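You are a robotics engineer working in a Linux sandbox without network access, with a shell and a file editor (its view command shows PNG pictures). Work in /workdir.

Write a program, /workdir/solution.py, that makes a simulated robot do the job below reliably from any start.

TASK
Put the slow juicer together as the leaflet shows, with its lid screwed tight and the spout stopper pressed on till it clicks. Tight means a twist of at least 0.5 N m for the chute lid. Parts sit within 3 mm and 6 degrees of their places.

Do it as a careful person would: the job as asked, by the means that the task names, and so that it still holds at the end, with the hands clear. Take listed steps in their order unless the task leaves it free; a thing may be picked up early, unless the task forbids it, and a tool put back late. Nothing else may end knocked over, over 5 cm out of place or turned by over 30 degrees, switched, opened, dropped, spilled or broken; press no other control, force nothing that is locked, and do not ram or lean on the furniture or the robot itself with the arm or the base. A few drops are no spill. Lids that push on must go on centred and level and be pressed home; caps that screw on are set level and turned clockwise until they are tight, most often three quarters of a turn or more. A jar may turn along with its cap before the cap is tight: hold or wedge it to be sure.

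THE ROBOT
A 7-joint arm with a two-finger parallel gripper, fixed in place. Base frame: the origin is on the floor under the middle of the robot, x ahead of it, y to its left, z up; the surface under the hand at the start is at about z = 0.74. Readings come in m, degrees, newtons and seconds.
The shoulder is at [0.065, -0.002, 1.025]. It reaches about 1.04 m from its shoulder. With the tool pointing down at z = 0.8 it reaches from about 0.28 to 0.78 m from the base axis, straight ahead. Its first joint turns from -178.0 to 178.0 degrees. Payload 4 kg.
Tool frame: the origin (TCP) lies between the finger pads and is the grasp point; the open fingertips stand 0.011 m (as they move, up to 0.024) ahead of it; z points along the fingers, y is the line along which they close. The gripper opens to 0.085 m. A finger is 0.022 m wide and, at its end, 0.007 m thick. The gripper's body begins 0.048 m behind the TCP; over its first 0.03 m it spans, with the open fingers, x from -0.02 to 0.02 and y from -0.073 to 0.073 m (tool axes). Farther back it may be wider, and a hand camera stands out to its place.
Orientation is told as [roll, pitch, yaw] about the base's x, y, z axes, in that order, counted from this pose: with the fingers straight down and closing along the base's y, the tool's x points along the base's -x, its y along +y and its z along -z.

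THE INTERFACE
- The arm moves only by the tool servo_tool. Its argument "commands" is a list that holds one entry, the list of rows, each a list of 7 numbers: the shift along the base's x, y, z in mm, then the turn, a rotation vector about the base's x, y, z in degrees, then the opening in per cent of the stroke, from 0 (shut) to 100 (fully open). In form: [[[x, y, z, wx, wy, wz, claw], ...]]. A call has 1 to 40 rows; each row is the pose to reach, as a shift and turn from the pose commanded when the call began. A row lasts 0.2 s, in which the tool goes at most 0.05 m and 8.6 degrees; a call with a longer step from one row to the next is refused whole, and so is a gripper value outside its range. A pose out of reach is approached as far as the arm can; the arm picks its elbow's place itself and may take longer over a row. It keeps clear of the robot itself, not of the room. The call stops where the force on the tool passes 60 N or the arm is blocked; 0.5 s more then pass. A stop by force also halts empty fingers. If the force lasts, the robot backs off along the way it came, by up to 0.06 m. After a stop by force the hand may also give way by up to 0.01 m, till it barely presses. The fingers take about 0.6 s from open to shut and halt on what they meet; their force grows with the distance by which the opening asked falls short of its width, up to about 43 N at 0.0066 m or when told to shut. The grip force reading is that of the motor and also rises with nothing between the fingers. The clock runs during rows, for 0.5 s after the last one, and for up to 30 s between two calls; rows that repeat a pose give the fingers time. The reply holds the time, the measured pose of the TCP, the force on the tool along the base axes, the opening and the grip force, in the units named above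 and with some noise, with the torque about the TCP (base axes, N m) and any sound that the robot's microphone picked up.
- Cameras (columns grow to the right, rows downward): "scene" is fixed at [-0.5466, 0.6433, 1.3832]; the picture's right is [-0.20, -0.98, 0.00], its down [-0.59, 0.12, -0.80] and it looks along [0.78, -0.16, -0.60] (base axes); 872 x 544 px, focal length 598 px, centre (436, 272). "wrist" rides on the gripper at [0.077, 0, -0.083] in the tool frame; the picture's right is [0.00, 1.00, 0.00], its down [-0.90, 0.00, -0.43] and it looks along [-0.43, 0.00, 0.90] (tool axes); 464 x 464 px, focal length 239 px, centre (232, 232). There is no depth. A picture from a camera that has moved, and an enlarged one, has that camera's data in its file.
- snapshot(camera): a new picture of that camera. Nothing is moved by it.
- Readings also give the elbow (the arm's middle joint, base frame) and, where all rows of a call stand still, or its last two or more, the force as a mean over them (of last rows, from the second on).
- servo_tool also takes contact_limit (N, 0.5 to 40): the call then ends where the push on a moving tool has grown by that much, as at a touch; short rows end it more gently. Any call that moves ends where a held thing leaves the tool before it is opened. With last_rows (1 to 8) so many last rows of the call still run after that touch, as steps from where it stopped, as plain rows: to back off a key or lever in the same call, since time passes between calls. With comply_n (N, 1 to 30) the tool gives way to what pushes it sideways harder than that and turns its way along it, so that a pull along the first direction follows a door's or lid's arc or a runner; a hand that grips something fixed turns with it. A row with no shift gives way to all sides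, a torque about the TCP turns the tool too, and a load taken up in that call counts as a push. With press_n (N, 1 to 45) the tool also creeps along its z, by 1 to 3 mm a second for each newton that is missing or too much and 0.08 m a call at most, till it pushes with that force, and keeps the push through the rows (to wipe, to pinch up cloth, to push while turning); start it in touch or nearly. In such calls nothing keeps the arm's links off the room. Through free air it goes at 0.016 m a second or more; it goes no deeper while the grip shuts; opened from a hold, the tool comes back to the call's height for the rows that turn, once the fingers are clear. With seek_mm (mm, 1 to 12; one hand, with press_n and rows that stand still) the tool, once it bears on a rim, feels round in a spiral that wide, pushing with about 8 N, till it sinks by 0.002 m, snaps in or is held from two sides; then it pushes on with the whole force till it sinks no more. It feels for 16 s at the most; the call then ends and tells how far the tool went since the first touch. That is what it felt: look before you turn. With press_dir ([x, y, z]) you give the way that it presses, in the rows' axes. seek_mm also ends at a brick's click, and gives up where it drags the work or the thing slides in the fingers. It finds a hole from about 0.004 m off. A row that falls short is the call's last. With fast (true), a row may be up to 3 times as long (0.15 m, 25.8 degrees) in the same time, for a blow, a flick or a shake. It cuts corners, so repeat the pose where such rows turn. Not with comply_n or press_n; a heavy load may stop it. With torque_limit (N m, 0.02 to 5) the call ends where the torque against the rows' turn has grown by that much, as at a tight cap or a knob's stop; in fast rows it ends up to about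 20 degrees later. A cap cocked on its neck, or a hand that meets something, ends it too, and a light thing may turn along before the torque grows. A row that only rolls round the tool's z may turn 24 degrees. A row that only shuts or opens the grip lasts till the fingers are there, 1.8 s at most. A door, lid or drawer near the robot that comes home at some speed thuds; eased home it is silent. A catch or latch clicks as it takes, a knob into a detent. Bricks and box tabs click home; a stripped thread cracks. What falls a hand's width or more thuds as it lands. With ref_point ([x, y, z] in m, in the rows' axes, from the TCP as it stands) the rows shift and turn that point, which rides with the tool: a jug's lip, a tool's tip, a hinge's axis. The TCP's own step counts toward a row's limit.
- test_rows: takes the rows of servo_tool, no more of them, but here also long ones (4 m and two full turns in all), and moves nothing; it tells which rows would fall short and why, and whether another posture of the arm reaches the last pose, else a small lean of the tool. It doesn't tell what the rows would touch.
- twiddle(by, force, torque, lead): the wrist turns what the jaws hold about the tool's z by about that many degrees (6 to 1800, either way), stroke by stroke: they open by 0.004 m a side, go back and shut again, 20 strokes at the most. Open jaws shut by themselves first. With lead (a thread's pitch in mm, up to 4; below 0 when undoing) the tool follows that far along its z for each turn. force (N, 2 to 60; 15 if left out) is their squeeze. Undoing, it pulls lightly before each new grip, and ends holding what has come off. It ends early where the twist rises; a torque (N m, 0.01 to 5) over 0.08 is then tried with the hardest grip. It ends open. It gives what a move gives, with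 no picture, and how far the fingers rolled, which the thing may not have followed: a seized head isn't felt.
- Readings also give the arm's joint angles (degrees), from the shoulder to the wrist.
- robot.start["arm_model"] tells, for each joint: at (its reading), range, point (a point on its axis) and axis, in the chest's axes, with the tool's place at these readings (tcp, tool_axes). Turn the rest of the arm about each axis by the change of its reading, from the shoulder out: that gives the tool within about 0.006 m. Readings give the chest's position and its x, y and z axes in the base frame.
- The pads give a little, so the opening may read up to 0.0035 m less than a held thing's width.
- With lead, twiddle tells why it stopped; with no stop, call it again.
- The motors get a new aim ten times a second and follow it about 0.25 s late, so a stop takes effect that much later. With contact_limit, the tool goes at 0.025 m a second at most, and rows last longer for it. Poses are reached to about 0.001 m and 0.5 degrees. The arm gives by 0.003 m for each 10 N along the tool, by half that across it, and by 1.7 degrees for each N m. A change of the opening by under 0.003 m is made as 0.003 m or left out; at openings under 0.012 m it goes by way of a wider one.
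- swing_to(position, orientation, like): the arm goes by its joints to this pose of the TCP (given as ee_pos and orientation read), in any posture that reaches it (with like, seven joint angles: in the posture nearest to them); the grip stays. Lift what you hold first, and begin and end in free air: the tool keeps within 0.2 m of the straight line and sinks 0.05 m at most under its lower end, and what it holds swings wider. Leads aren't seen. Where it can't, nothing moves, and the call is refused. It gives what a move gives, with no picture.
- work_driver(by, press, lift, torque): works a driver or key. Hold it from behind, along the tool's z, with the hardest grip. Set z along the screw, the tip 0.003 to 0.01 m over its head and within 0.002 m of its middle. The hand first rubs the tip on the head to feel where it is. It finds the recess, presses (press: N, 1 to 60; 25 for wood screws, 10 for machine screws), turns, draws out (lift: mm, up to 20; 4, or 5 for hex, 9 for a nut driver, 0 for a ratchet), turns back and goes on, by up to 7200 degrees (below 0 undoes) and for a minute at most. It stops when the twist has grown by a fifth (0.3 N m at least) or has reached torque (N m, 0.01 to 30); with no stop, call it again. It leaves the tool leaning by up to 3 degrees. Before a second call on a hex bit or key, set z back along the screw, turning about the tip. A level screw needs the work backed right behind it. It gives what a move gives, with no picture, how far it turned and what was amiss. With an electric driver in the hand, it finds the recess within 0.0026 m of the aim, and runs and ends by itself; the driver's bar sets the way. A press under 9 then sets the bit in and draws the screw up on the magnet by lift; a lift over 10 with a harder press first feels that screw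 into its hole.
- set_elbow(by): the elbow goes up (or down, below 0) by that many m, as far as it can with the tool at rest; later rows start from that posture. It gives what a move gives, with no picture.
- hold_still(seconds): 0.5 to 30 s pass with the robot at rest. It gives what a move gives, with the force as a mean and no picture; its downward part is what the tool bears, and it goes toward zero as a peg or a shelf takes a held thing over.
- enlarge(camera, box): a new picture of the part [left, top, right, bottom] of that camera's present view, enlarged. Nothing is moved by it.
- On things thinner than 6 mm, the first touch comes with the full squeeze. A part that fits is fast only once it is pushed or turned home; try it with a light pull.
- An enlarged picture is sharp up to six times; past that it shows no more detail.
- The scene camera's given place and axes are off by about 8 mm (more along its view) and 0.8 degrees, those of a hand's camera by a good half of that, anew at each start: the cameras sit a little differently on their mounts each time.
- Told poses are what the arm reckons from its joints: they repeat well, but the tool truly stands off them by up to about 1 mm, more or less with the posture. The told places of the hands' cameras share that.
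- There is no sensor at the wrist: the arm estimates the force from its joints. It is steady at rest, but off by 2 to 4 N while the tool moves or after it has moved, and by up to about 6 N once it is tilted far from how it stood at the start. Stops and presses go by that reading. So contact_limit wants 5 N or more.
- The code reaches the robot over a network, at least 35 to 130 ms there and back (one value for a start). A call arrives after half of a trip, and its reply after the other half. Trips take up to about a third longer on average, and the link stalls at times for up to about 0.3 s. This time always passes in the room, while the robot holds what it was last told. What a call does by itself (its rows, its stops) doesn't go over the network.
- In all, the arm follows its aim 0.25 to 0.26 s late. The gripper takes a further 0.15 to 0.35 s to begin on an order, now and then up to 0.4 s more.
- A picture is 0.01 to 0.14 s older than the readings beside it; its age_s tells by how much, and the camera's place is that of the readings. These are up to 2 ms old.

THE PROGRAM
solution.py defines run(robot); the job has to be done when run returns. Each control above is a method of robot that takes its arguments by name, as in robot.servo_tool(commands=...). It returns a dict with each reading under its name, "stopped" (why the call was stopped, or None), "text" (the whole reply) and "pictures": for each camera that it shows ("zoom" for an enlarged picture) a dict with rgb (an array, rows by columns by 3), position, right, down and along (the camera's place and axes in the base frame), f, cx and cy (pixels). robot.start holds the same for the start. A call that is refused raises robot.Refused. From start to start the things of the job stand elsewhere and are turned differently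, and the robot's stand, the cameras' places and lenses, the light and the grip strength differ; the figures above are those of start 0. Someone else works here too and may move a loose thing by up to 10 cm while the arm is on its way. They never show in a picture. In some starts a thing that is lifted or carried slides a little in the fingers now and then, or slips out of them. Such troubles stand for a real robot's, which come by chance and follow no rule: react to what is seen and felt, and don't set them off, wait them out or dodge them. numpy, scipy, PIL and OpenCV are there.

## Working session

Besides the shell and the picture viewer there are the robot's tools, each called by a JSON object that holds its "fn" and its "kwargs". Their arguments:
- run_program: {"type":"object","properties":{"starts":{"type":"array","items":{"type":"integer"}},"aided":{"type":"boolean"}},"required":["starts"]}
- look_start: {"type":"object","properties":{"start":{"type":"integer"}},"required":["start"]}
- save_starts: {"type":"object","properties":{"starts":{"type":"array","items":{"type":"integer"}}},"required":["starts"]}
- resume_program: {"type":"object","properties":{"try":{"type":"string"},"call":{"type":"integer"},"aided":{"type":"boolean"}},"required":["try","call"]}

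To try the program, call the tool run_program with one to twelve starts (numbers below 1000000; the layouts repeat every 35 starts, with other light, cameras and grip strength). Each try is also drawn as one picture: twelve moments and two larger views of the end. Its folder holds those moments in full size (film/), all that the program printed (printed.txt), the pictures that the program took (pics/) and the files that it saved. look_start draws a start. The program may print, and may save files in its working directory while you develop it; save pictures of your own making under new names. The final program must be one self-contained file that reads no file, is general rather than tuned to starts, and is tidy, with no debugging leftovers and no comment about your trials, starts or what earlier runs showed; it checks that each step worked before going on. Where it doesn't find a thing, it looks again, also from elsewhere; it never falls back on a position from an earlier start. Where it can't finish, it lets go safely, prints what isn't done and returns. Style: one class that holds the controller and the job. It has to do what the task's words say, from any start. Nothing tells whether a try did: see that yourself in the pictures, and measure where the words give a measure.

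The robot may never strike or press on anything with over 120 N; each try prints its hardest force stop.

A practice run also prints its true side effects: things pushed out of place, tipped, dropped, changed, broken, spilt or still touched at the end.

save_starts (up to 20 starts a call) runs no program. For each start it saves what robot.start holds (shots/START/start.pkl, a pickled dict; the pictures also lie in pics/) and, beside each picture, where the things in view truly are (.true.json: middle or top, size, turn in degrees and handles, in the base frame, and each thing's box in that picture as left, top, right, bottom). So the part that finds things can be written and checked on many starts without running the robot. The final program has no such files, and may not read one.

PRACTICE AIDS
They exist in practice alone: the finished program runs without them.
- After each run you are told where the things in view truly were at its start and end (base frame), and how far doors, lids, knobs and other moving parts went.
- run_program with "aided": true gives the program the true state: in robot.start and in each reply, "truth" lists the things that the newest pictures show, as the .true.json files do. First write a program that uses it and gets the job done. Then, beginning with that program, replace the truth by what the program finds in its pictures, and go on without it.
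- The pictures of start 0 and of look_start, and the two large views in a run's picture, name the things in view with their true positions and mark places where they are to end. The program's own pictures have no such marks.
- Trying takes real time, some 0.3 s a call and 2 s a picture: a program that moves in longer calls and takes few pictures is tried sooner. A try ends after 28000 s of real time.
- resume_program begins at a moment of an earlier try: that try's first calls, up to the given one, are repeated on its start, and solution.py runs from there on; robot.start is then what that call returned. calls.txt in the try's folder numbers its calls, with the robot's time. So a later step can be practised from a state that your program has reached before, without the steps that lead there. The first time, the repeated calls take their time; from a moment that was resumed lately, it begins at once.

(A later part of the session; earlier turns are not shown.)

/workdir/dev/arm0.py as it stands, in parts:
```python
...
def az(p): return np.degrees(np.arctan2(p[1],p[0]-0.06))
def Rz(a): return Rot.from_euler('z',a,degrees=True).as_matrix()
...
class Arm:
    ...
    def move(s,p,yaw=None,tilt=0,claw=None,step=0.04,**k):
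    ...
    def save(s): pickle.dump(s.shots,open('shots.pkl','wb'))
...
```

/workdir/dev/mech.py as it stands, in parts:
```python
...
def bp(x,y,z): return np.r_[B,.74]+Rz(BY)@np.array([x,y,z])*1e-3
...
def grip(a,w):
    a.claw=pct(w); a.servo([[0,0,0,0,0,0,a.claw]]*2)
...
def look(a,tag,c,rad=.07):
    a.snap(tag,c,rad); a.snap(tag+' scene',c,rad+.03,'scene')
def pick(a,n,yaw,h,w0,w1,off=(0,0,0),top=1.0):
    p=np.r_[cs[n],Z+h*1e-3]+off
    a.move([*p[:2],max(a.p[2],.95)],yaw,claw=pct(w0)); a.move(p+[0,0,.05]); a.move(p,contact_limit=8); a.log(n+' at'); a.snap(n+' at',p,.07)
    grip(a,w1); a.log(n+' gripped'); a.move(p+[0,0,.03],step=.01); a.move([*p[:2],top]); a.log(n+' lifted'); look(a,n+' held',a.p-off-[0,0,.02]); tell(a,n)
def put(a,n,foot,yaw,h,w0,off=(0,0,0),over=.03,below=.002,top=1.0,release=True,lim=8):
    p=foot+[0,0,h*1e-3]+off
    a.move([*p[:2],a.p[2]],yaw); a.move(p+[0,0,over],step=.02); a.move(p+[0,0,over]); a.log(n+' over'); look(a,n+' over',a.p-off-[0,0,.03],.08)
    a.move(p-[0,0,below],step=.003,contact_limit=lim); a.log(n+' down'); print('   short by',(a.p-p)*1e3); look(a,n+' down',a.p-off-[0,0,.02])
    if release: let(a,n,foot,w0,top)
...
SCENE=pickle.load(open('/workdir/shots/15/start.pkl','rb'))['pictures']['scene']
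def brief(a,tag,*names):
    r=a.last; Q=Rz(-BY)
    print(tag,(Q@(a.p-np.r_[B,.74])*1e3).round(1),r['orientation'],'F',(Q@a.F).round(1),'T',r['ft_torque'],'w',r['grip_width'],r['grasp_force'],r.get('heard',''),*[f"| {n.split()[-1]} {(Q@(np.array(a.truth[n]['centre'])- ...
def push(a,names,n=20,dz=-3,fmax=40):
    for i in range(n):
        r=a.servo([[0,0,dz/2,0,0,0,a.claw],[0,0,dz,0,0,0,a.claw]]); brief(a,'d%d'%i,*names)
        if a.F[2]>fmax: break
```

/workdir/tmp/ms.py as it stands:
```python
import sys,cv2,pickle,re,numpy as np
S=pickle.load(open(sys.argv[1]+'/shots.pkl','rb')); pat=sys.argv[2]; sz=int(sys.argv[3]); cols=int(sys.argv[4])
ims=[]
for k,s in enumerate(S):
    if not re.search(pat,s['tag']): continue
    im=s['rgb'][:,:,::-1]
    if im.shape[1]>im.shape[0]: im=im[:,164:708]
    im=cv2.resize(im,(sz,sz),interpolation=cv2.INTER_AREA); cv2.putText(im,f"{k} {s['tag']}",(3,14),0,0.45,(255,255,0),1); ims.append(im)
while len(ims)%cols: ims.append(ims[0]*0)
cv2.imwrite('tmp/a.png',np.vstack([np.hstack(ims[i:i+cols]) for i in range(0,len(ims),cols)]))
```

{"fn": "resume_program", "kwargs": {"try": "008_start15", "call": 132, "aided": true}}

```text
start 15: the program ran to its end; ended at 262 s after 89 calls; force stops 0; side effects: juicer auger is still touched; picture: runs/009_start15/film.png
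truly, at the start (base frame, m): juicer base middle [0.446, 0.034, 0.817], turned 167.0 degrees; juice cup middle [0.436, 0.434, 0.786], turned -84.0 degrees; pulp cup middle [0.34, 0.425, 0.786], turned -84.0 degrees; foam sieve middle [0.351, 0.262, 0.756], turned -84.0 degrees; juicer bowl middle [0.547, 0.367, 0.781], turned -84.0 degrees; shaft seal middle [0.342, 0.343, 0.75], turned -84.0 degrees; wiper cage middle [0.477, -0.373, 0.773], turned -81.0 degrees; strainer basket middle [0.395, -0.245, 0.777], turned -81.0 degrees; pressing auger middle [0.335, -0.33, 0.774], turned -81.0 degrees; feed hopper middle [0.446, 0.279, 0.764], turned -84.0 degrees; fruit pusher middle [0.367, -0.412, 0.792], turned -81.0 degrees; spout stopper middle [0.399, 0.357, 0.753], turned -84.0 degrees; chute lid middle [0.531, -0.235, 0.784], turned -81.0 degrees; juicer leaflet middle [0.839, -0.003, 0.873], turned -97.0 degrees
truly, at the end (base frame, m): juicer base middle [0.446, 0.034, 0.817], turned 167.0 degrees; juice cup middle [0.55, 0.007, 0.792], turned -103.0 degrees; pulp cup middle [0.34, 0.056, 0.792], turned 62.0 degrees; foam sieve middle [0.55, 0.007, 0.831], turned -102.0 degrees; juicer bowl middle [0.347, -0.106, 0.802], turned -160.0 degrees; shaft seal middle [0.539, -0.162, 0.761], turned -58.0 degrees; wiper cage middle [0.477, -0.374, 0.773], turned -81.0 degrees; strainer basket middle [0.395, -0.245, 0.777], turned -81.0 degrees; pressing auger middle [0.446, 0.032, 0.899], turned -58.0 degrees; feed hopper middle [0.446, 0.279, 0.764], turned -84.0 degrees; fruit pusher middle [0.367, -0.412, 0.792], turned -81.0 degrees; spout stopper middle [0.426, -0.083, 0.832], turned 20.0 degrees; chute lid middle [0.531, -0.235, 0.784], turned -81.0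 degrees; juicer bowl tray middle [0.46, 0.356, 0.748], turned -84.0 degrees; juicer tray middle [0.451, -0.307, 0.748], turned -81.0 degrees; juicer leaflet middle [0.839, -0.003, 0.873], turned -97.0 degrees
 -0.14] w 0.03 33.7 q [-26, 19, -32, 107, 11, 57, -23] 
   short by [ -0.643   -0.5692 -10.1   ]
strainer basket open 232.4 [0.435, -0.0108, 0.9439] [-0.3, -0.1, 166.9] F [-0.5, 1.0, 2.6] T [-0.07, 0.11, -0.14] w 0.03 33.8 q [-26, 19, -32, 107, 11, 57, -23] {'mean force': [-0.53, 1.02, 2.48]}
  TRUTH strainer basket [0.396, -0.245, 0.777] -81.0 0 [0.744, 0.81] goal [0.4457 0.0321 0.874 ]
pressing auger at 242.5 [0.335, -0.3303, 0.8171] [0.1, -0.1, 143.9] F [1.1, 0.8, 2.1] T [0.02, 0.25, 0.12] w 0.0348 0.0 q [-58, 35, -11, 107, 10, 39, 5] 
pressing auger gripped 243.9 [0.3348, -0.3304, 0.8172] [-0.2, 0.3, 143.9] F [0.7, 0.6, 1.0] T [-0.15, 0.19, 0.06] w 0.018 36.2 q [-58, 35, -11, 108, 10, 38, 5] {'mean force': [0.77, 0.67, 1.22]}
pressing auger lifted 247.0 [0.3351, -0.3307, 1.0304] [0.1, 0.0, 143.9] F [-0.2, 0.8, -1.7] T [-0.18, 0.01, -0.22] w 0.018 36.9 q [-61, 18, -14, 88, 5, 74, 10] 
  TRUTH pressing auger [0.335, -0.331, 0.987] -81.0 0 [0.957, 1.017] goal None
pressing auger over 253.2 [0.4453, 0.0329, 0.979] [0.1, -0.1, 166.6] F [0.0, -0.1, 0.6] T [-0.22, 0.03, -0.15] w 0.018 37.1 q [-20, 18, -33, 101, 11, 64, -29] 
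STOP stopped in row 15: the force on the tool changed by as much as was asked; the commanded pose now lies on the row's line, as far along as the tool got
pressing auger down 257.1 [0.4456, 0.0326, 0.942] [0.1, 0.5, 166.7] F [0.1, 1.2, 2.9] T [-0.2, 0.21, -0.06] w 0.018 37.0 q [-20, 21, -33, 106, 14, 57, -32] {'stopped in row 15': "the force on the tool changed by as much as was asked; the commanded pose now lies on the row's line, as far along as the tool got"}
   short by [-0.0502  0.4975  3.    ]
d0 [  0.2  -0.4 202. ] [-0.3, 0.4, 166.7] F [2.1 0.1 8.5] T [-0.13, 0.05, -0.04] w 0.018 36.8  | auger [ -0.   0. 159.] y-58.0 t1 | seal [-135.  167.   21.] y-58.0 t150
d1 [  0.2  -0.4 202. ] [-0.2, 0.5, 166.7] F [ 3.7  0.6 15.3] T [-0.18, 0.12, -0.04] w 0.018 36.9  | auger [ -0.   0. 159.] y-58.0 t1 | seal [-135.  167.   21.] y-58.0 t150
d2 [  0.3  -0.4 202. ] [-0.2, 0.6, 166.7] F [ 5.1  1.2 21.6] T [-0.15, 0.18, -0.05] w 0.018 37.2  | auger [ -0.   0. 159.] y-58.0 t1 | seal [-135.  167.   21.] y-58.0 t150
d3 [ -1.4  -0.5 201.8] [-0.2, 0.8, 166.7] F [ 5.2  1.2 26.6] T [-0.22, 0.09, 0.02] w 0.018 37.1  | auger [ -0.   0. 159.] y-58.0 t3 | seal [-135.  167.   21.] y-58.0 t150
d4 [ -1.6  -0.6 201.8] [-0.1, 0.9, 166.7] F [ 6.3  1.4 31.4] T [-0.26, 0.14, 0.01] w 0.018 36.7  | auger [ -0.   0. 159.] y-58.0 t4 | seal [-135.  167.   21.] y-58.0 t150
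```

```bash
cd /workdir; d=$(ls -d runs/* | tail -1); echo $d; sed 's/ q \[[^]]*\]//; s/{.*//; s/T \[[^]]*\]//' $d/printed.txt | cut -c1-150 | head -42; python tmp/ms.py $d '^e |^e$|(cage|basket|auger) (held|down|done$)' 360 4
```

```text
runs/009_start15
d0 [ -0.2  -0.2 175.4] [-0.2, 0.0, 166.7] F [-0.1 -0.9  6.4]  w 0.03 36.6  | seal [ -0.   0. 155.] y-103.0 t0 | bowl [ -1.  -7. 153.] y166.0 t0
d1 [ -0.4  -0.4 174.1] [-0.1, -0.1, 166.7] F [ 1.8 -0.3 10.8]  w 0.03 37.0  | seal [ -0.   0. 154.] y-103.0 t0 | bowl [ -1.  -7. 153.] y166.0 t0
d2 [ -0.5  -0.4 173.1] [-0.1, 0.0, 166.7] F [ 1.1 -0.  14. ]  w 0.03 37.0  | seal [ -0.   0. 153.] y-103.0 t0 | bowl [ -1.  -7. 153.] y166.0 t0
d3 [ -0.6  -0.3 171.3] [-0.1, 0.0, 166.7] F [ 1.3  0.5 15.7]  w 0.03 36.3  | seal [ -0.   0. 151.] y-103.0 t0 | bowl [ -1.  -7. 153.] y166.0 t0
d4 [ -0.6  -0.1 168.4] [-0.1, 0.1, 166.7] F [ 2.4  0.6 17.4]  w 0.03 36.8  | seal [ -0.   0. 148.] y-103.0 t0 | bowl [ -1.  -7. 153.] y166.0 t0
d5 [ -0.6  -0.3 165.5] [-0.1, 0.0, 166.7] F [ 1.   0.7 16.2]  w 0.03 36.7  | seal [ -0.   0. 146.] y-103.0 t0 | bowl [ -1.  -7. 153.] y166.0 t0
d6 [ -0.8  -0.2 162.2] [-0.1, 0.0, 166.7] F [ 1.9  0.2 14.6]  w 0.03 37.3  | seal [ -0.   0. 142.] y-103.0 t0 | bowl [ -1.  -7. 153.] y166.0 t0
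d7 [ -0.8  -0.1 159.5] [-0.1, 0.0, 166.7] F [ 1.8  1.4 17.6]  w 0.03 36.6  | seal [ -0.   0. 139.] y-103.0 t0 | bowl [ -1.  -7. 153.] y166.0 t0
d8 [ -0.9   0.  156.3] [-0.1, 0.0, 166.7] F [ 2.6  0.2 16.7]  w 0.03 36.9  | seal [ -0.   0. 136.] y-103.0 t0 | bowl [ -1.  -7. 153.] y166.0 t0
d9 [ -0.8  -0.2 153.8] [-0.1, 0.1, 166.7] F [ 2.4  1.  18.3]  w 0.03 37.2  | seal [ -0.   0. 134.] y-103.0 t0 | bowl [ -1.  -6. 153.] y166.0 t0
d10 [ -0.8  -0.2 153.7] [-0.1, 0.1, 166.7] F [ 3.8  1.5 23. ]  w 0.03 36.1  | seal [ -0.   0. 134.] y-103.0 t0 | bowl [ -1.  -6. 153.] y166.0 t0
d11 [ -0.8  -0.2 153.7] [-0.1, 0.1, 166.7] F [ 5.1  2.1 30.4]  w 0.03 37.1  | seal [ -0.   0. 134.] y-103.0 t0 | bowl [ -1.  -6. 153.] y166.0 t0
d12 [ -0.8  -0.2 153.7] [-0.1, 0.1, 166.7] F [ 6.6  2.9 36.8]  w 0.03 36.5  | seal [ -0.   0. 134.] y-103.0 t0 | bowl [ -1.  -6. 153.] y166.0 t0
d13 [ -0.8  -0.2 153.7] [-0.1, 0.1, 166.7] F [ 8.   3.4 43.7]  w 0.03 37.0  | seal [ -0.   0. 134.] y-103.0 t0 | bowl [ -1.  -6. 153.] y166.0 t0
shaft seal open 183.1 [0.4465, 0.0321, 0.8938] [0.0, 0.1, 166.7] F [-0.4, 0.7, 2.0]  w 0.03 0.0 
  TRUTH shaft seal [0.445, 0.032, 1.016] -103.0 2 [1.009, 1.022] goal [0.4457 0.0321 0.859 ]
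STOP stopped in row 2: the force on the tool changed by as much as was asked; the commanded pose now lies on the row's line, as far along as the tool 
wiper cage at 193.2 [0.4489, -0.4126, 0.8294] [0.3, -0.2, 144.0] F [0.8, -0.5, 3.8]  w 0.03 33.7 
wiper cage gripped 194.3 [0.4489, -0.4127, 0.8294] [0.3, -0.2, 144.0] F [1.0, -0.6, 3.3]  w 0.03 33.8 
wiper cage lifted 196.8 [0.4481, -0.4126, 1.0303] [-0.1, 0.1, 144.0] F [0.4, 0.1, -0.1]  w 0.03 33.6 
  TRUTH wiper cage [0.477, -0.374, 0.773] -81.0 0 [0.744, 0.802] goal None
wiper cage over 201.0 [0.4341, -0.0153, 1.015] [-0.1, 0.0, 166.7] F [-0.2, -0.7, 1.5]  w 0.03 33.9 
wiper cage down 206.1 [0.4348, -0.015, 0.9494] [-0.1, -0.1, 166.7] F [0.7, -0.7, 3.2]  w 0.03 33.8 
   short by [ 0.3072  0.0967 -4.6   ]
wiper cage open 207.2 [0.4349, -0.0151, 0.9497] [-0.1, -0.1, 166.7] F [0.6, -0.6, 3.1]  w 0.03 33.6 
  TRUTH wiper cage [0.477, -0.374, 0.773] -81.0 0 [0.744, 0.802] goal [0.4457 0.0321 0.879 ]
STOP stopped in row 2: the force on the tool changed by as much as was asked; the commanded pose now lies on the row's line, as far along as the tool 
strainer basket at 217.2 [0.3707, -0.2809, 0.8373] [0.2, 0.0, 144.1] F [-0.3, 1.7, 1.2]  w 0.03 33.8 
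strainer basket gripped 218.2 [0.3706, -0.2809, 0.8373] [0.2, 0.0, 144.0] F [0.0, 1.7, 1.0]  w 0.03 33.5 
strainer basket lifted 221.5 [0.3696, -0.2799, 1.0287] [-0.1, 0.2, 144.0] F [-0.4, 1.5, -0.1]  w 0.03 33.6 
  TRUTH strainer basket [0.396, -0.245, 0.777] -81.0 0 [0.744, 0.81] goal None
strainer basket over 225.8 [0.436, -0.0102, 1.0141] [0.2, 0.1, 166.9] F [-0.4, 0.8, 1.9]  w 0.03 33.2 
strainer basket down 231.3 [0.435, -0.0108, 0.9439] [-0.3, -0.1, 166.9] F [-0.5, 0.9, 2.5]  w 0.03 33.7 
   short by [ -0.643   -0.5692 -10.1   ]
strainer basket open 232.4 [0.435, -0.0108, 0.9439] [-0.3, -0.1, 166.9] F [-0.5, 1.0, 2.6]  w 0.03 33.8 
  TRUTH strainer basket [0.396, -0.245, 0.777] -81.0 0 [0.744, 0.81] goal [0.4457 0.0321 0.874 ]
pressing auger at 242.5 [0.335, -0.3303, 0.8171] [0.1, -0.1, 143.9] F [1.1, 0.8, 2.1]  w 0.0348 0.0 
pressing auger gripped 243.9 [0.3348, -0.3304, 0.8172] [-0.2, 0.3, 143.9] F [0.7, 0.6, 1.0]  w 0.018 36.2 
pressing auger lifted 247.0 [0.3351, -0.3307, 1.0304] [0.1, 0.0, 143.9] F [-0.2, 0.8, -1.7]  w 0.018 36.9 
  TRUTH pressing auger [0.335, -0.331, 0.987] -81.0 0 [0.957, 1.017] goal None
pressing auger over 253.2 [0.4453, 0.0329, 0.979] [0.1, -0.1, 166.6] F [0.0, -0.1, 0.6]  w 0.018 37.1 
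STOP stopped in row 15: the force on the tool changed by as much as was asked; the commanded pose now lies on the row's line, as far along as the tool
```

View /workdir/tmp/a.png

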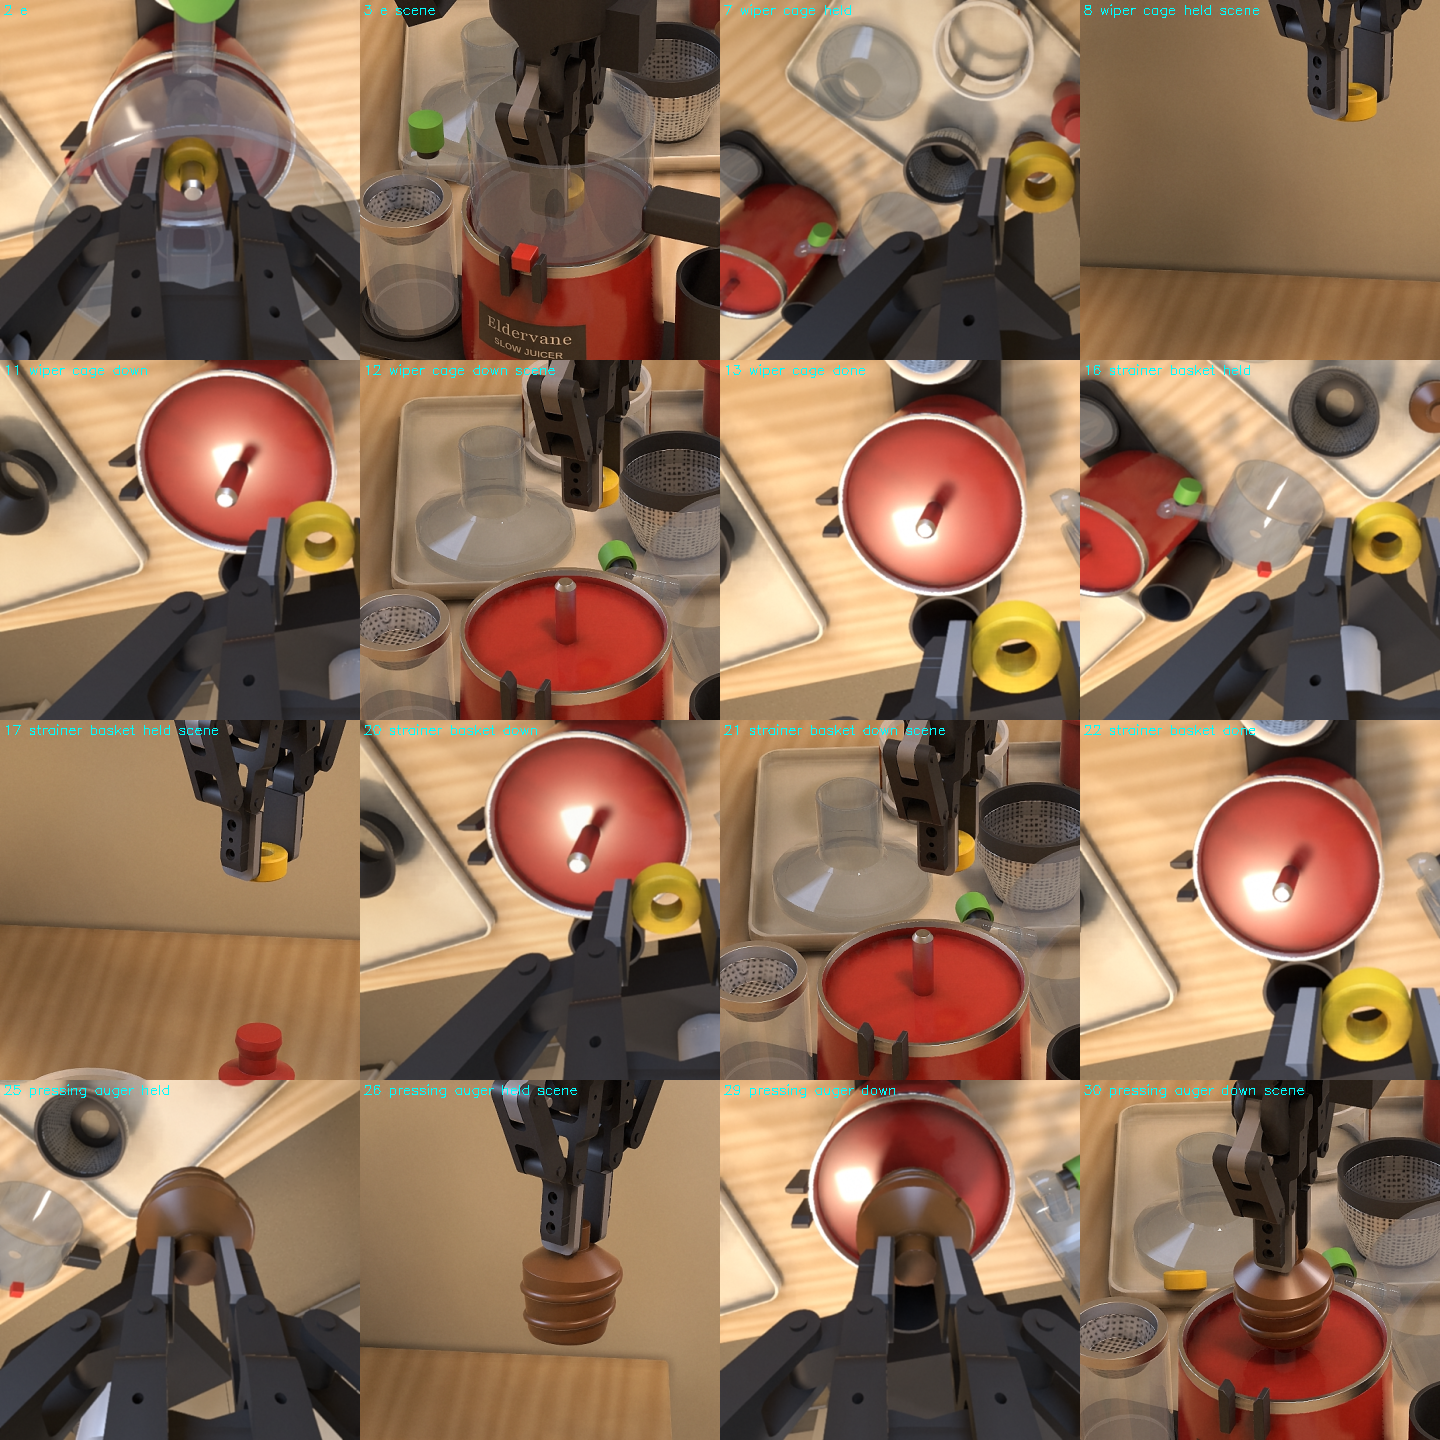

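```bash
cd /workdir && cat > solution.py <<'EOF'
import sys; sys.path.insert(0,'/workdir/dev')
from mech import *
def run(robot):
    a=Arm(robot); a.scene=SCENE; a.claw=0
    try:
        N=['shaft seal','juicer bowl']
        a.move(a.p-[0,0,.012],step=.003); brief(a,'on',*N)
        grip(a,38); brief(a,'open',*N); a.move(a.p+[0,0,.022]); grip(a,16); a.move(bp(0,0,160),step=.003); brief(a,'pushed',*N)
        push(a,N,n=8,fmax=30)
        look(a,'e',bp(0,0,150),.08)
        a.move(a.p+[0,0,.13]); brief(a,'up',*N)
        y=-81-135
        pick(a,'wiper cage',y,58+24-7,22,0,Rz(y)@[0,.0485,0],top=1.03); put(a,'wiper cage',bp(0,0,119+20),BY,75,14,Rz(BY)@[0,.0485,0],over=.06,top=1.03,below=.004)
        pick(a,'strainer basket',y,66+24-10,22,0,Rz(y)@[0,.0435,0],top=1.03); put(a,'strainer basket',bp(0,0,119+15),BY,80,12,Rz(BY)@[0,.0435,0],over=.06,top=1.03,below=.01)
        pick(a,'pressing auger',y,50+24,35,0,top=1.03); put(a,'pressing auger',bp(0,0,131),BY,74,30,over=.04,top=1.05)
        pick(a,'chute lid',-81-135,50+21,70,0,top=1.05); put(a,'chute lid',bp(0,0,115+65),az(B)+290,71,70,over=.025,top=1.05,release=False)
    finally: a.save()
EOF
cat > tmp/last.sh <<'EOF'
cd /workdir; d=$(ls -d runs/* | tail -1); echo $d; sed 's/ q \[[^]]*\]//; s/{.mean.*//; s/{.stopped.*//; s/: the force on the tool changed.*//' $d/printed.txt | cut -c1-170 | head -${1:-42}
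EOF
```

```text
(no output)
```

{"fn": "resume_program", "kwargs": {"try": "008_start15", "call": 132, "aided": true}}

```text
start 15: the program ran to its end; ended at 276 s after 97 calls; force stops 0; side effects: juicer lid is still touched; picture: runs/010_start15/film.png
truly, at the start (base frame, m): juicer base middle [0.446, 0.034, 0.817], turned 167.0 degrees; juice cup middle [0.436, 0.434, 0.786], turned -84.0 degrees; pulp cup middle [0.34, 0.425, 0.786], turned -84.0 degrees; foam sieve middle [0.351, 0.262, 0.756], turned -84.0 degrees; juicer bowl middle [0.547, 0.367, 0.781], turned -84.0 degrees; shaft seal middle [0.342, 0.343, 0.75], turned -84.0 degrees; wiper cage middle [0.477, -0.373, 0.773], turned -81.0 degrees; strainer basket middle [0.395, -0.245, 0.777], turned -81.0 degrees; pressing auger middle [0.335, -0.33, 0.774], turned -81.0 degrees; feed hopper middle [0.446, 0.279, 0.764], turned -84.0 degrees; fruit pusher middle [0.367, -0.412, 0.792], turned -81.0 degrees; spout stopper middle [0.399, 0.357, 0.753], turned -84.0 degrees; chute lid middle [0.531, -0.235, 0.784], turned -81.0 degrees; juicer leaflet middle [0.839, -0.003, 0.873], turned -97.0 degrees
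truly, at the end (base frame, m): juicer base middle [0.446, 0.034, 0.817], turned 167.0 degrees; juice cup middle [0.55, 0.007, 0.792], turned -103.0 degrees; pulp cup middle [0.341, 0.056, 0.792], turned 62.0 degrees; foam sieve middle [0.55, 0.007, 0.831], turned -103.0 degrees; juicer bowl middle [0.448, 0.039, 0.893], turned 166.0 degrees; wiper cage middle [0.447, 0.033, 0.889], turned -48.0 degrees; strainer basket middle [0.447, 0.033, 0.893], turned -58.0 degrees; pressing auger middle [0.446, 0.031, 0.902], turned -58.0 degrees; feed hopper middle [0.446, 0.279, 0.764], turned -84.0 degrees; fruit pusher middle [0.367, -0.412, 0.792], turned -81.0 degrees; spout stopper middle [0.531, 0.012, 0.898], turned -103.0 degrees; chute lid middle [0.446, 0.032, 0.965], turned 70.0 degrees; juicer bowl tray middle [0.46, 0.356, 0.748], turned -84.0 degrees; juicer tray middle [0.451, -0.307, 0.748], turned -81.0 degrees; juicer leaflet middle [0.839, -0.003, 0.873], turned -97.0 degrees
0.018 36.9 q [-59, 35, -13, 107, 12, 39, 4] {'mean force': [0.37, 1.06, 1.8]}
pressing auger lifted 240.8 [0.3356, -0.3313, 1.0285] [-0.2, 0.1, 144.1] F [-0.7, 1.8, -0.3] T [-0.33, 0.01, -0.26] w 0.018 36.4 q [-62, 19, -16, 88, 5, 74, 10] 
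  TRUTH pressing auger [0.335, -0.331, 0.985] -81.0 0 [0.955, 1.015] goal None
pressing auger over 246.2 [0.4461, 0.0329, 0.9858] [0.1, -0.1, 166.8] F [-0.4, 1.1, -0.9] T [-0.21, -0.01, 0.04] w 0.018 37.0 q [-23, 18, -36, 100, 12, 65, -30] 
STOP stopped in row 15: the force on the tool changed by as much as was asked; the commanded pose now lies on the row's line, as far along as the tool got
pressing auger down 250.2 [0.4459, 0.0317, 0.9452] [0.1, -0.1, 166.8] F [0.2, 1.7, 3.3] T [-0.37, 0.23, 0.05] w 0.018 36.9 q [-22, 21, -35, 105, 14, 58, -32] {'stopped in row 15': "the force on the tool changed by as much as was asked; the commanded pose now lies on the row's line, as far along as the tool got"}
   short by [ 0.2498 -0.4025  0.2   ]
pressing auger open 251.7 [0.4459, 0.0317, 0.9452] [0.1, -0.1, 166.8] F [0.3, 1.7, 3.0] T [-0.34, 0.24, 0.07] w 0.03 0.0 q [-22, 21, -35, 105, 14, 58, -32] {'mean force': [0.21, 1.7, 3.1]}
  TRUTH pressing auger [0.446, 0.031, 0.902] -58.0 0 [0.872, 0.932] goal [0.4457 0.0321 0.871 ]
chute lid at 262.2 [0.5312, -0.2345, 0.8146] [0.0, -0.1, 144.0] F [-0.3, 1.5, 2.4] T [-0.25, 0.12, -0.04] w 0.07 0.1 q [-38, 45, -20, 87, 18, 51, -23] 
chute lid gripped 264.2 [0.5312, -0.2344, 0.8145] [0.0, -0.1, 144.0] F [0.5, 1.1, 2.0] T [-0.28, 0.25, -0.05] w 0.0472 36.6 q [-38, 45, -20, 87, 18, 51, -23] {'mean force': [0.37, 1.2, 2.09]}
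chute lid lifted 267.1 [0.5301, -0.2347, 1.0505] [0.0, 0.2, 144.1] F [0.5, -0.1, -2.7] T [0.02, 0.26, -0.16] w 0.0472 36.7 q [-39, 32, -23, 64, 12, 86, -18] 
  TRUTH chute lid [0.53, -0.235, 1.02] -81.0 0 [0.98, 1.06] goal None
chute lid over 273.6 [0.4456, 0.032, 1.0166] [-0.1, -0.3, -65.5] F [0.4, 0.0, -0.3] T [-0.01, 0.26, -0.05] w 0.0472 36.6 q [-41, 25, -66, 96, 24, 74, 85] 
STOP stopped in row 9: the force on the tool changed by as much as was asked; the commanded pose now lies on the row's line, as far along as the tool got
chute lid down 276.1 [0.4455, 0.0324, 0.9952] [0.0, 0.2, -65.5] F [1.9, 0.3, -0.7] T [-0.19, 0.62, -0.16] w 0.0472 36.9 q [-41, 26, -65, 99, 25, 71, 84] {'stopped in row 9': "the force on the tool changed by as much as was asked; the commanded pose now lies on the row's line, as far along as the tool got"}
   short by [-0.1502  0.2975  4.2   ]
```

```bash
cd /workdir && sh tmp/last.sh 32; d=$(ls -d runs/* | tail -1); python tmp/ms.py $d '^e |^e$|(cage|basket) (held|over$|down|done$)|auger done' 400 4
```

```text
runs/010_start15
on [ -0.5  -0.5 171.4] [-0.1, 0.1, 166.7] F [ 2.6  1.1 15.9] T [-0.07, 0.11, 0.05] w 0.03 36.6  | seal [ -0.   0. 151.] y-103.0 t0 | bowl [ -1.  -7. 153.] y166.0 t0
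open [ -0.5  -0.5 171.3] [-0.1, 0.1, 166.6] F [0.8 0.4 1.2] T [-0.04, 0.04, 0.07] w 0.038 0.0  | seal [ -0.   0. 151.] y-103.0 t0 | bowl [ -1.  -7. 153.] y166.0 t0
pushed [  0.4  -0.2 166.4] [0.2, 0.2, 166.6] F [ 4.8  2.3 18.6] T [0.02, 0.36, 0.01] w 0.0159 0.5  | seal [ -0.   0. 136.] y-104.0 t0 | bowl [ -1.  -7. 153.] y166.0 t0
d0 [  0.5   0.1 163.8] [0.2, 0.2, 166.6] F [ 5.7  0.6 17.7] T [-0.22, 0.21, -0.03] w 0.0159 0.9  | seal [ -0.   0. 134.] y-104.0 t0 | bowl [ -1.  -7. 153.] y166.0 t0
d1 [  0.6   0.  160.2] [0.2, 0.2, 166.6] F [ 5.6  1.1 17.9] T [-0.27, 0.31, -0.11] w 0.0159 0.7  | seal [ -0.   0. 130.] y-104.0 t0 | bowl [ -1.  -7. 153.] y166.0 t0
d2 [  0.3   0.1 157.4] [0.2, 0.2, 166.6] F [ 5.8  2.7 18.3] T [-0.07, 0.25, -0.07] w 0.0159 0.7  | seal [ -0.   0. 127.] y-104.0 t0 | bowl [ -1.  -7. 153.] y166.0 t0
d3 [  0.4   0.1 156.2] [0.2, 0.2, 166.6] F [ 6.   2.8 22.1] T [0.03, 0.36, -0.08] w 0.0164 1.7  | seal [ -0.   0. 126.] y-104.0 t0 | bowl [ -1.  -6. 153.] y166.0 t0
d4 [  0.4  -0.  156.2] [0.2, 0.3, 166.6] F [ 7.6  3.3 28.6] T [0.03, 0.39, -0.08] w 0.0168 2.8  | seal [ -0.   0. 126.] y-104.0 t0 | bowl [ -1.  -7. 152.] y166.0 t0
d5 [  0.3  -0.9 156.1] [0.1, 0.1, 166.7] F [ 8.2  2.4 33.9] T [0.22, 0.23, -0.23] w 0.0136 5.3  | seal [ -0.   0. 126.] y-104.0 t0 | bowl [ -1.  -7. 152.] y166.0 t0
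up [ -0.1  -0.  271.7] [0.2, 0.1, 166.7] F [-1.1 -0.3 -1.3] T [-0.03, 0.29, -0.26] w 0.0164 0.0  | seal [ -0.   0. 126.] y-104.0 t0 | bowl [ -1.  -7. 153.] y166.0 t0
wiper cage at 187.7 [0.4481, -0.4118, 0.8183] [0.0, -0.1, 144.0] F [0.3, 0.1, 2.6] T [-0.09, 0.07, -0.04] w 0.022 0.0 
wiper cage gripped 189.1 [0.4481, -0.4118, 0.8186] [0.0, -0.1, 144.0] F [0.3, 0.1, 2.9] T [-0.09, 0.08, -0.04] w 0.006 35.6 
wiper cage lifted 191.9 [0.4483, -0.4113, 1.0302] [0.0, -0.1, 144.0] F [-0.6, 1.6, -0.8] T [-0.3, 0.19, -0.07] w 0.006 35.3 
  TRUTH wiper cage [0.476, -0.373, 0.984] -80.0 0 [0.955, 1.014] goal None
wiper cage over 196.3 [0.4343, -0.0165, 1.0143] [-0.1, -0.1, 166.7] F [-1.4, 1.7, 0.1] T [-0.25, 0.13, 0.02] w 0.006 35.3 
STOP stopped in row 9
wiper cage down 198.9 [0.4344, -0.0152, 0.9949] [0.0, 0.3, 166.8] F [0.9, 0.9, 1.4] T [-0.1, 0.34, 0.0] w 0.006 35.8 
   short by [-0.0928 -0.1033 40.9   ]
wiper cage open 200.4 [0.4346, -0.0152, 0.9949] [0.2, -0.1, 166.8] F [1.5, 0.1, 0.7] T [0.03, 0.41, 0.02] w 0.014 0.1 
  TRUTH wiper cage [0.446, 0.033, 0.889] -48.0 0 [0.86, 0.918] goal [0.4457 0.0321 0.879 ]
strainer basket at 210.2 [0.3695, -0.2803, 0.8233] [0.0, 0.1, 143.8] F [1.9, 0.6, 1.3] T [0.05, 0.41, 0.15] w 0.022 0.1 
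strainer basket gripped 211.6 [0.3696, -0.2803, 0.8234] [0.0, 0.1, 143.8] F [2.0, 1.0, 1.6] T [0.06, 0.4, 0.16] w 0.0048 34.1 
strainer basket lifted 214.5 [0.3701, -0.2796, 1.0299] [-0.1, 0.0, 143.8] F [-0.5, 0.1, -1.5] T [-0.02, 0.2, -0.04] w 0.0048 33.8 
  TRUTH strainer basket [0.395, -0.245, 0.984] -81.0 0 [0.951, 1.017] goal None
strainer basket over 218.1 [0.4354, -0.0109, 1.0141] [0.1, 0.0, 166.7] F [0.1, 0.3, 0.1] T [-0.26, 0.31, -0.13] w 0.0048 34.0 
STOP stopped in row 24
strainer basket down 223.5 [0.4364, -0.0094, 0.9521] [0.0, 0.0, 166.7] F [0.8, 0.9, -0.5] T [0.21, 0.18, -0.3] w 0.0048 34.4 
   short by [ 0.757   0.8308 -1.9   ]
strainer basket open 225.0 [0.4369, -0.0113, 0.9542] [0.2, 0.1, 166.6] F [0.3, 0.6, 4.1] T [-0.39, 0.26, -0.34] w 0.012 0.6 
  TRUTH strainer basket [0.447, 0.033, 0.893] -58.0 0 [0.86, 0.926] goal [0.4457 0.0321 0.874 ]
pressing auger at 235.8 [0.3358, -0.3306, 0.8173] [0.0, -0.2, 144.1] F [0.4, 1.1, 1.7] T [-0.12, 0.24, -0.04] w 0.0348 0.1 
pressing auger gripped 237.2 [0.3358, -0.3307, 0.8172] [0.0, -0.2, 144.1] F [0.5, 1.0, 1.7] T [-0.1, 0.24, -0.01] w 0.018 36.9 
```

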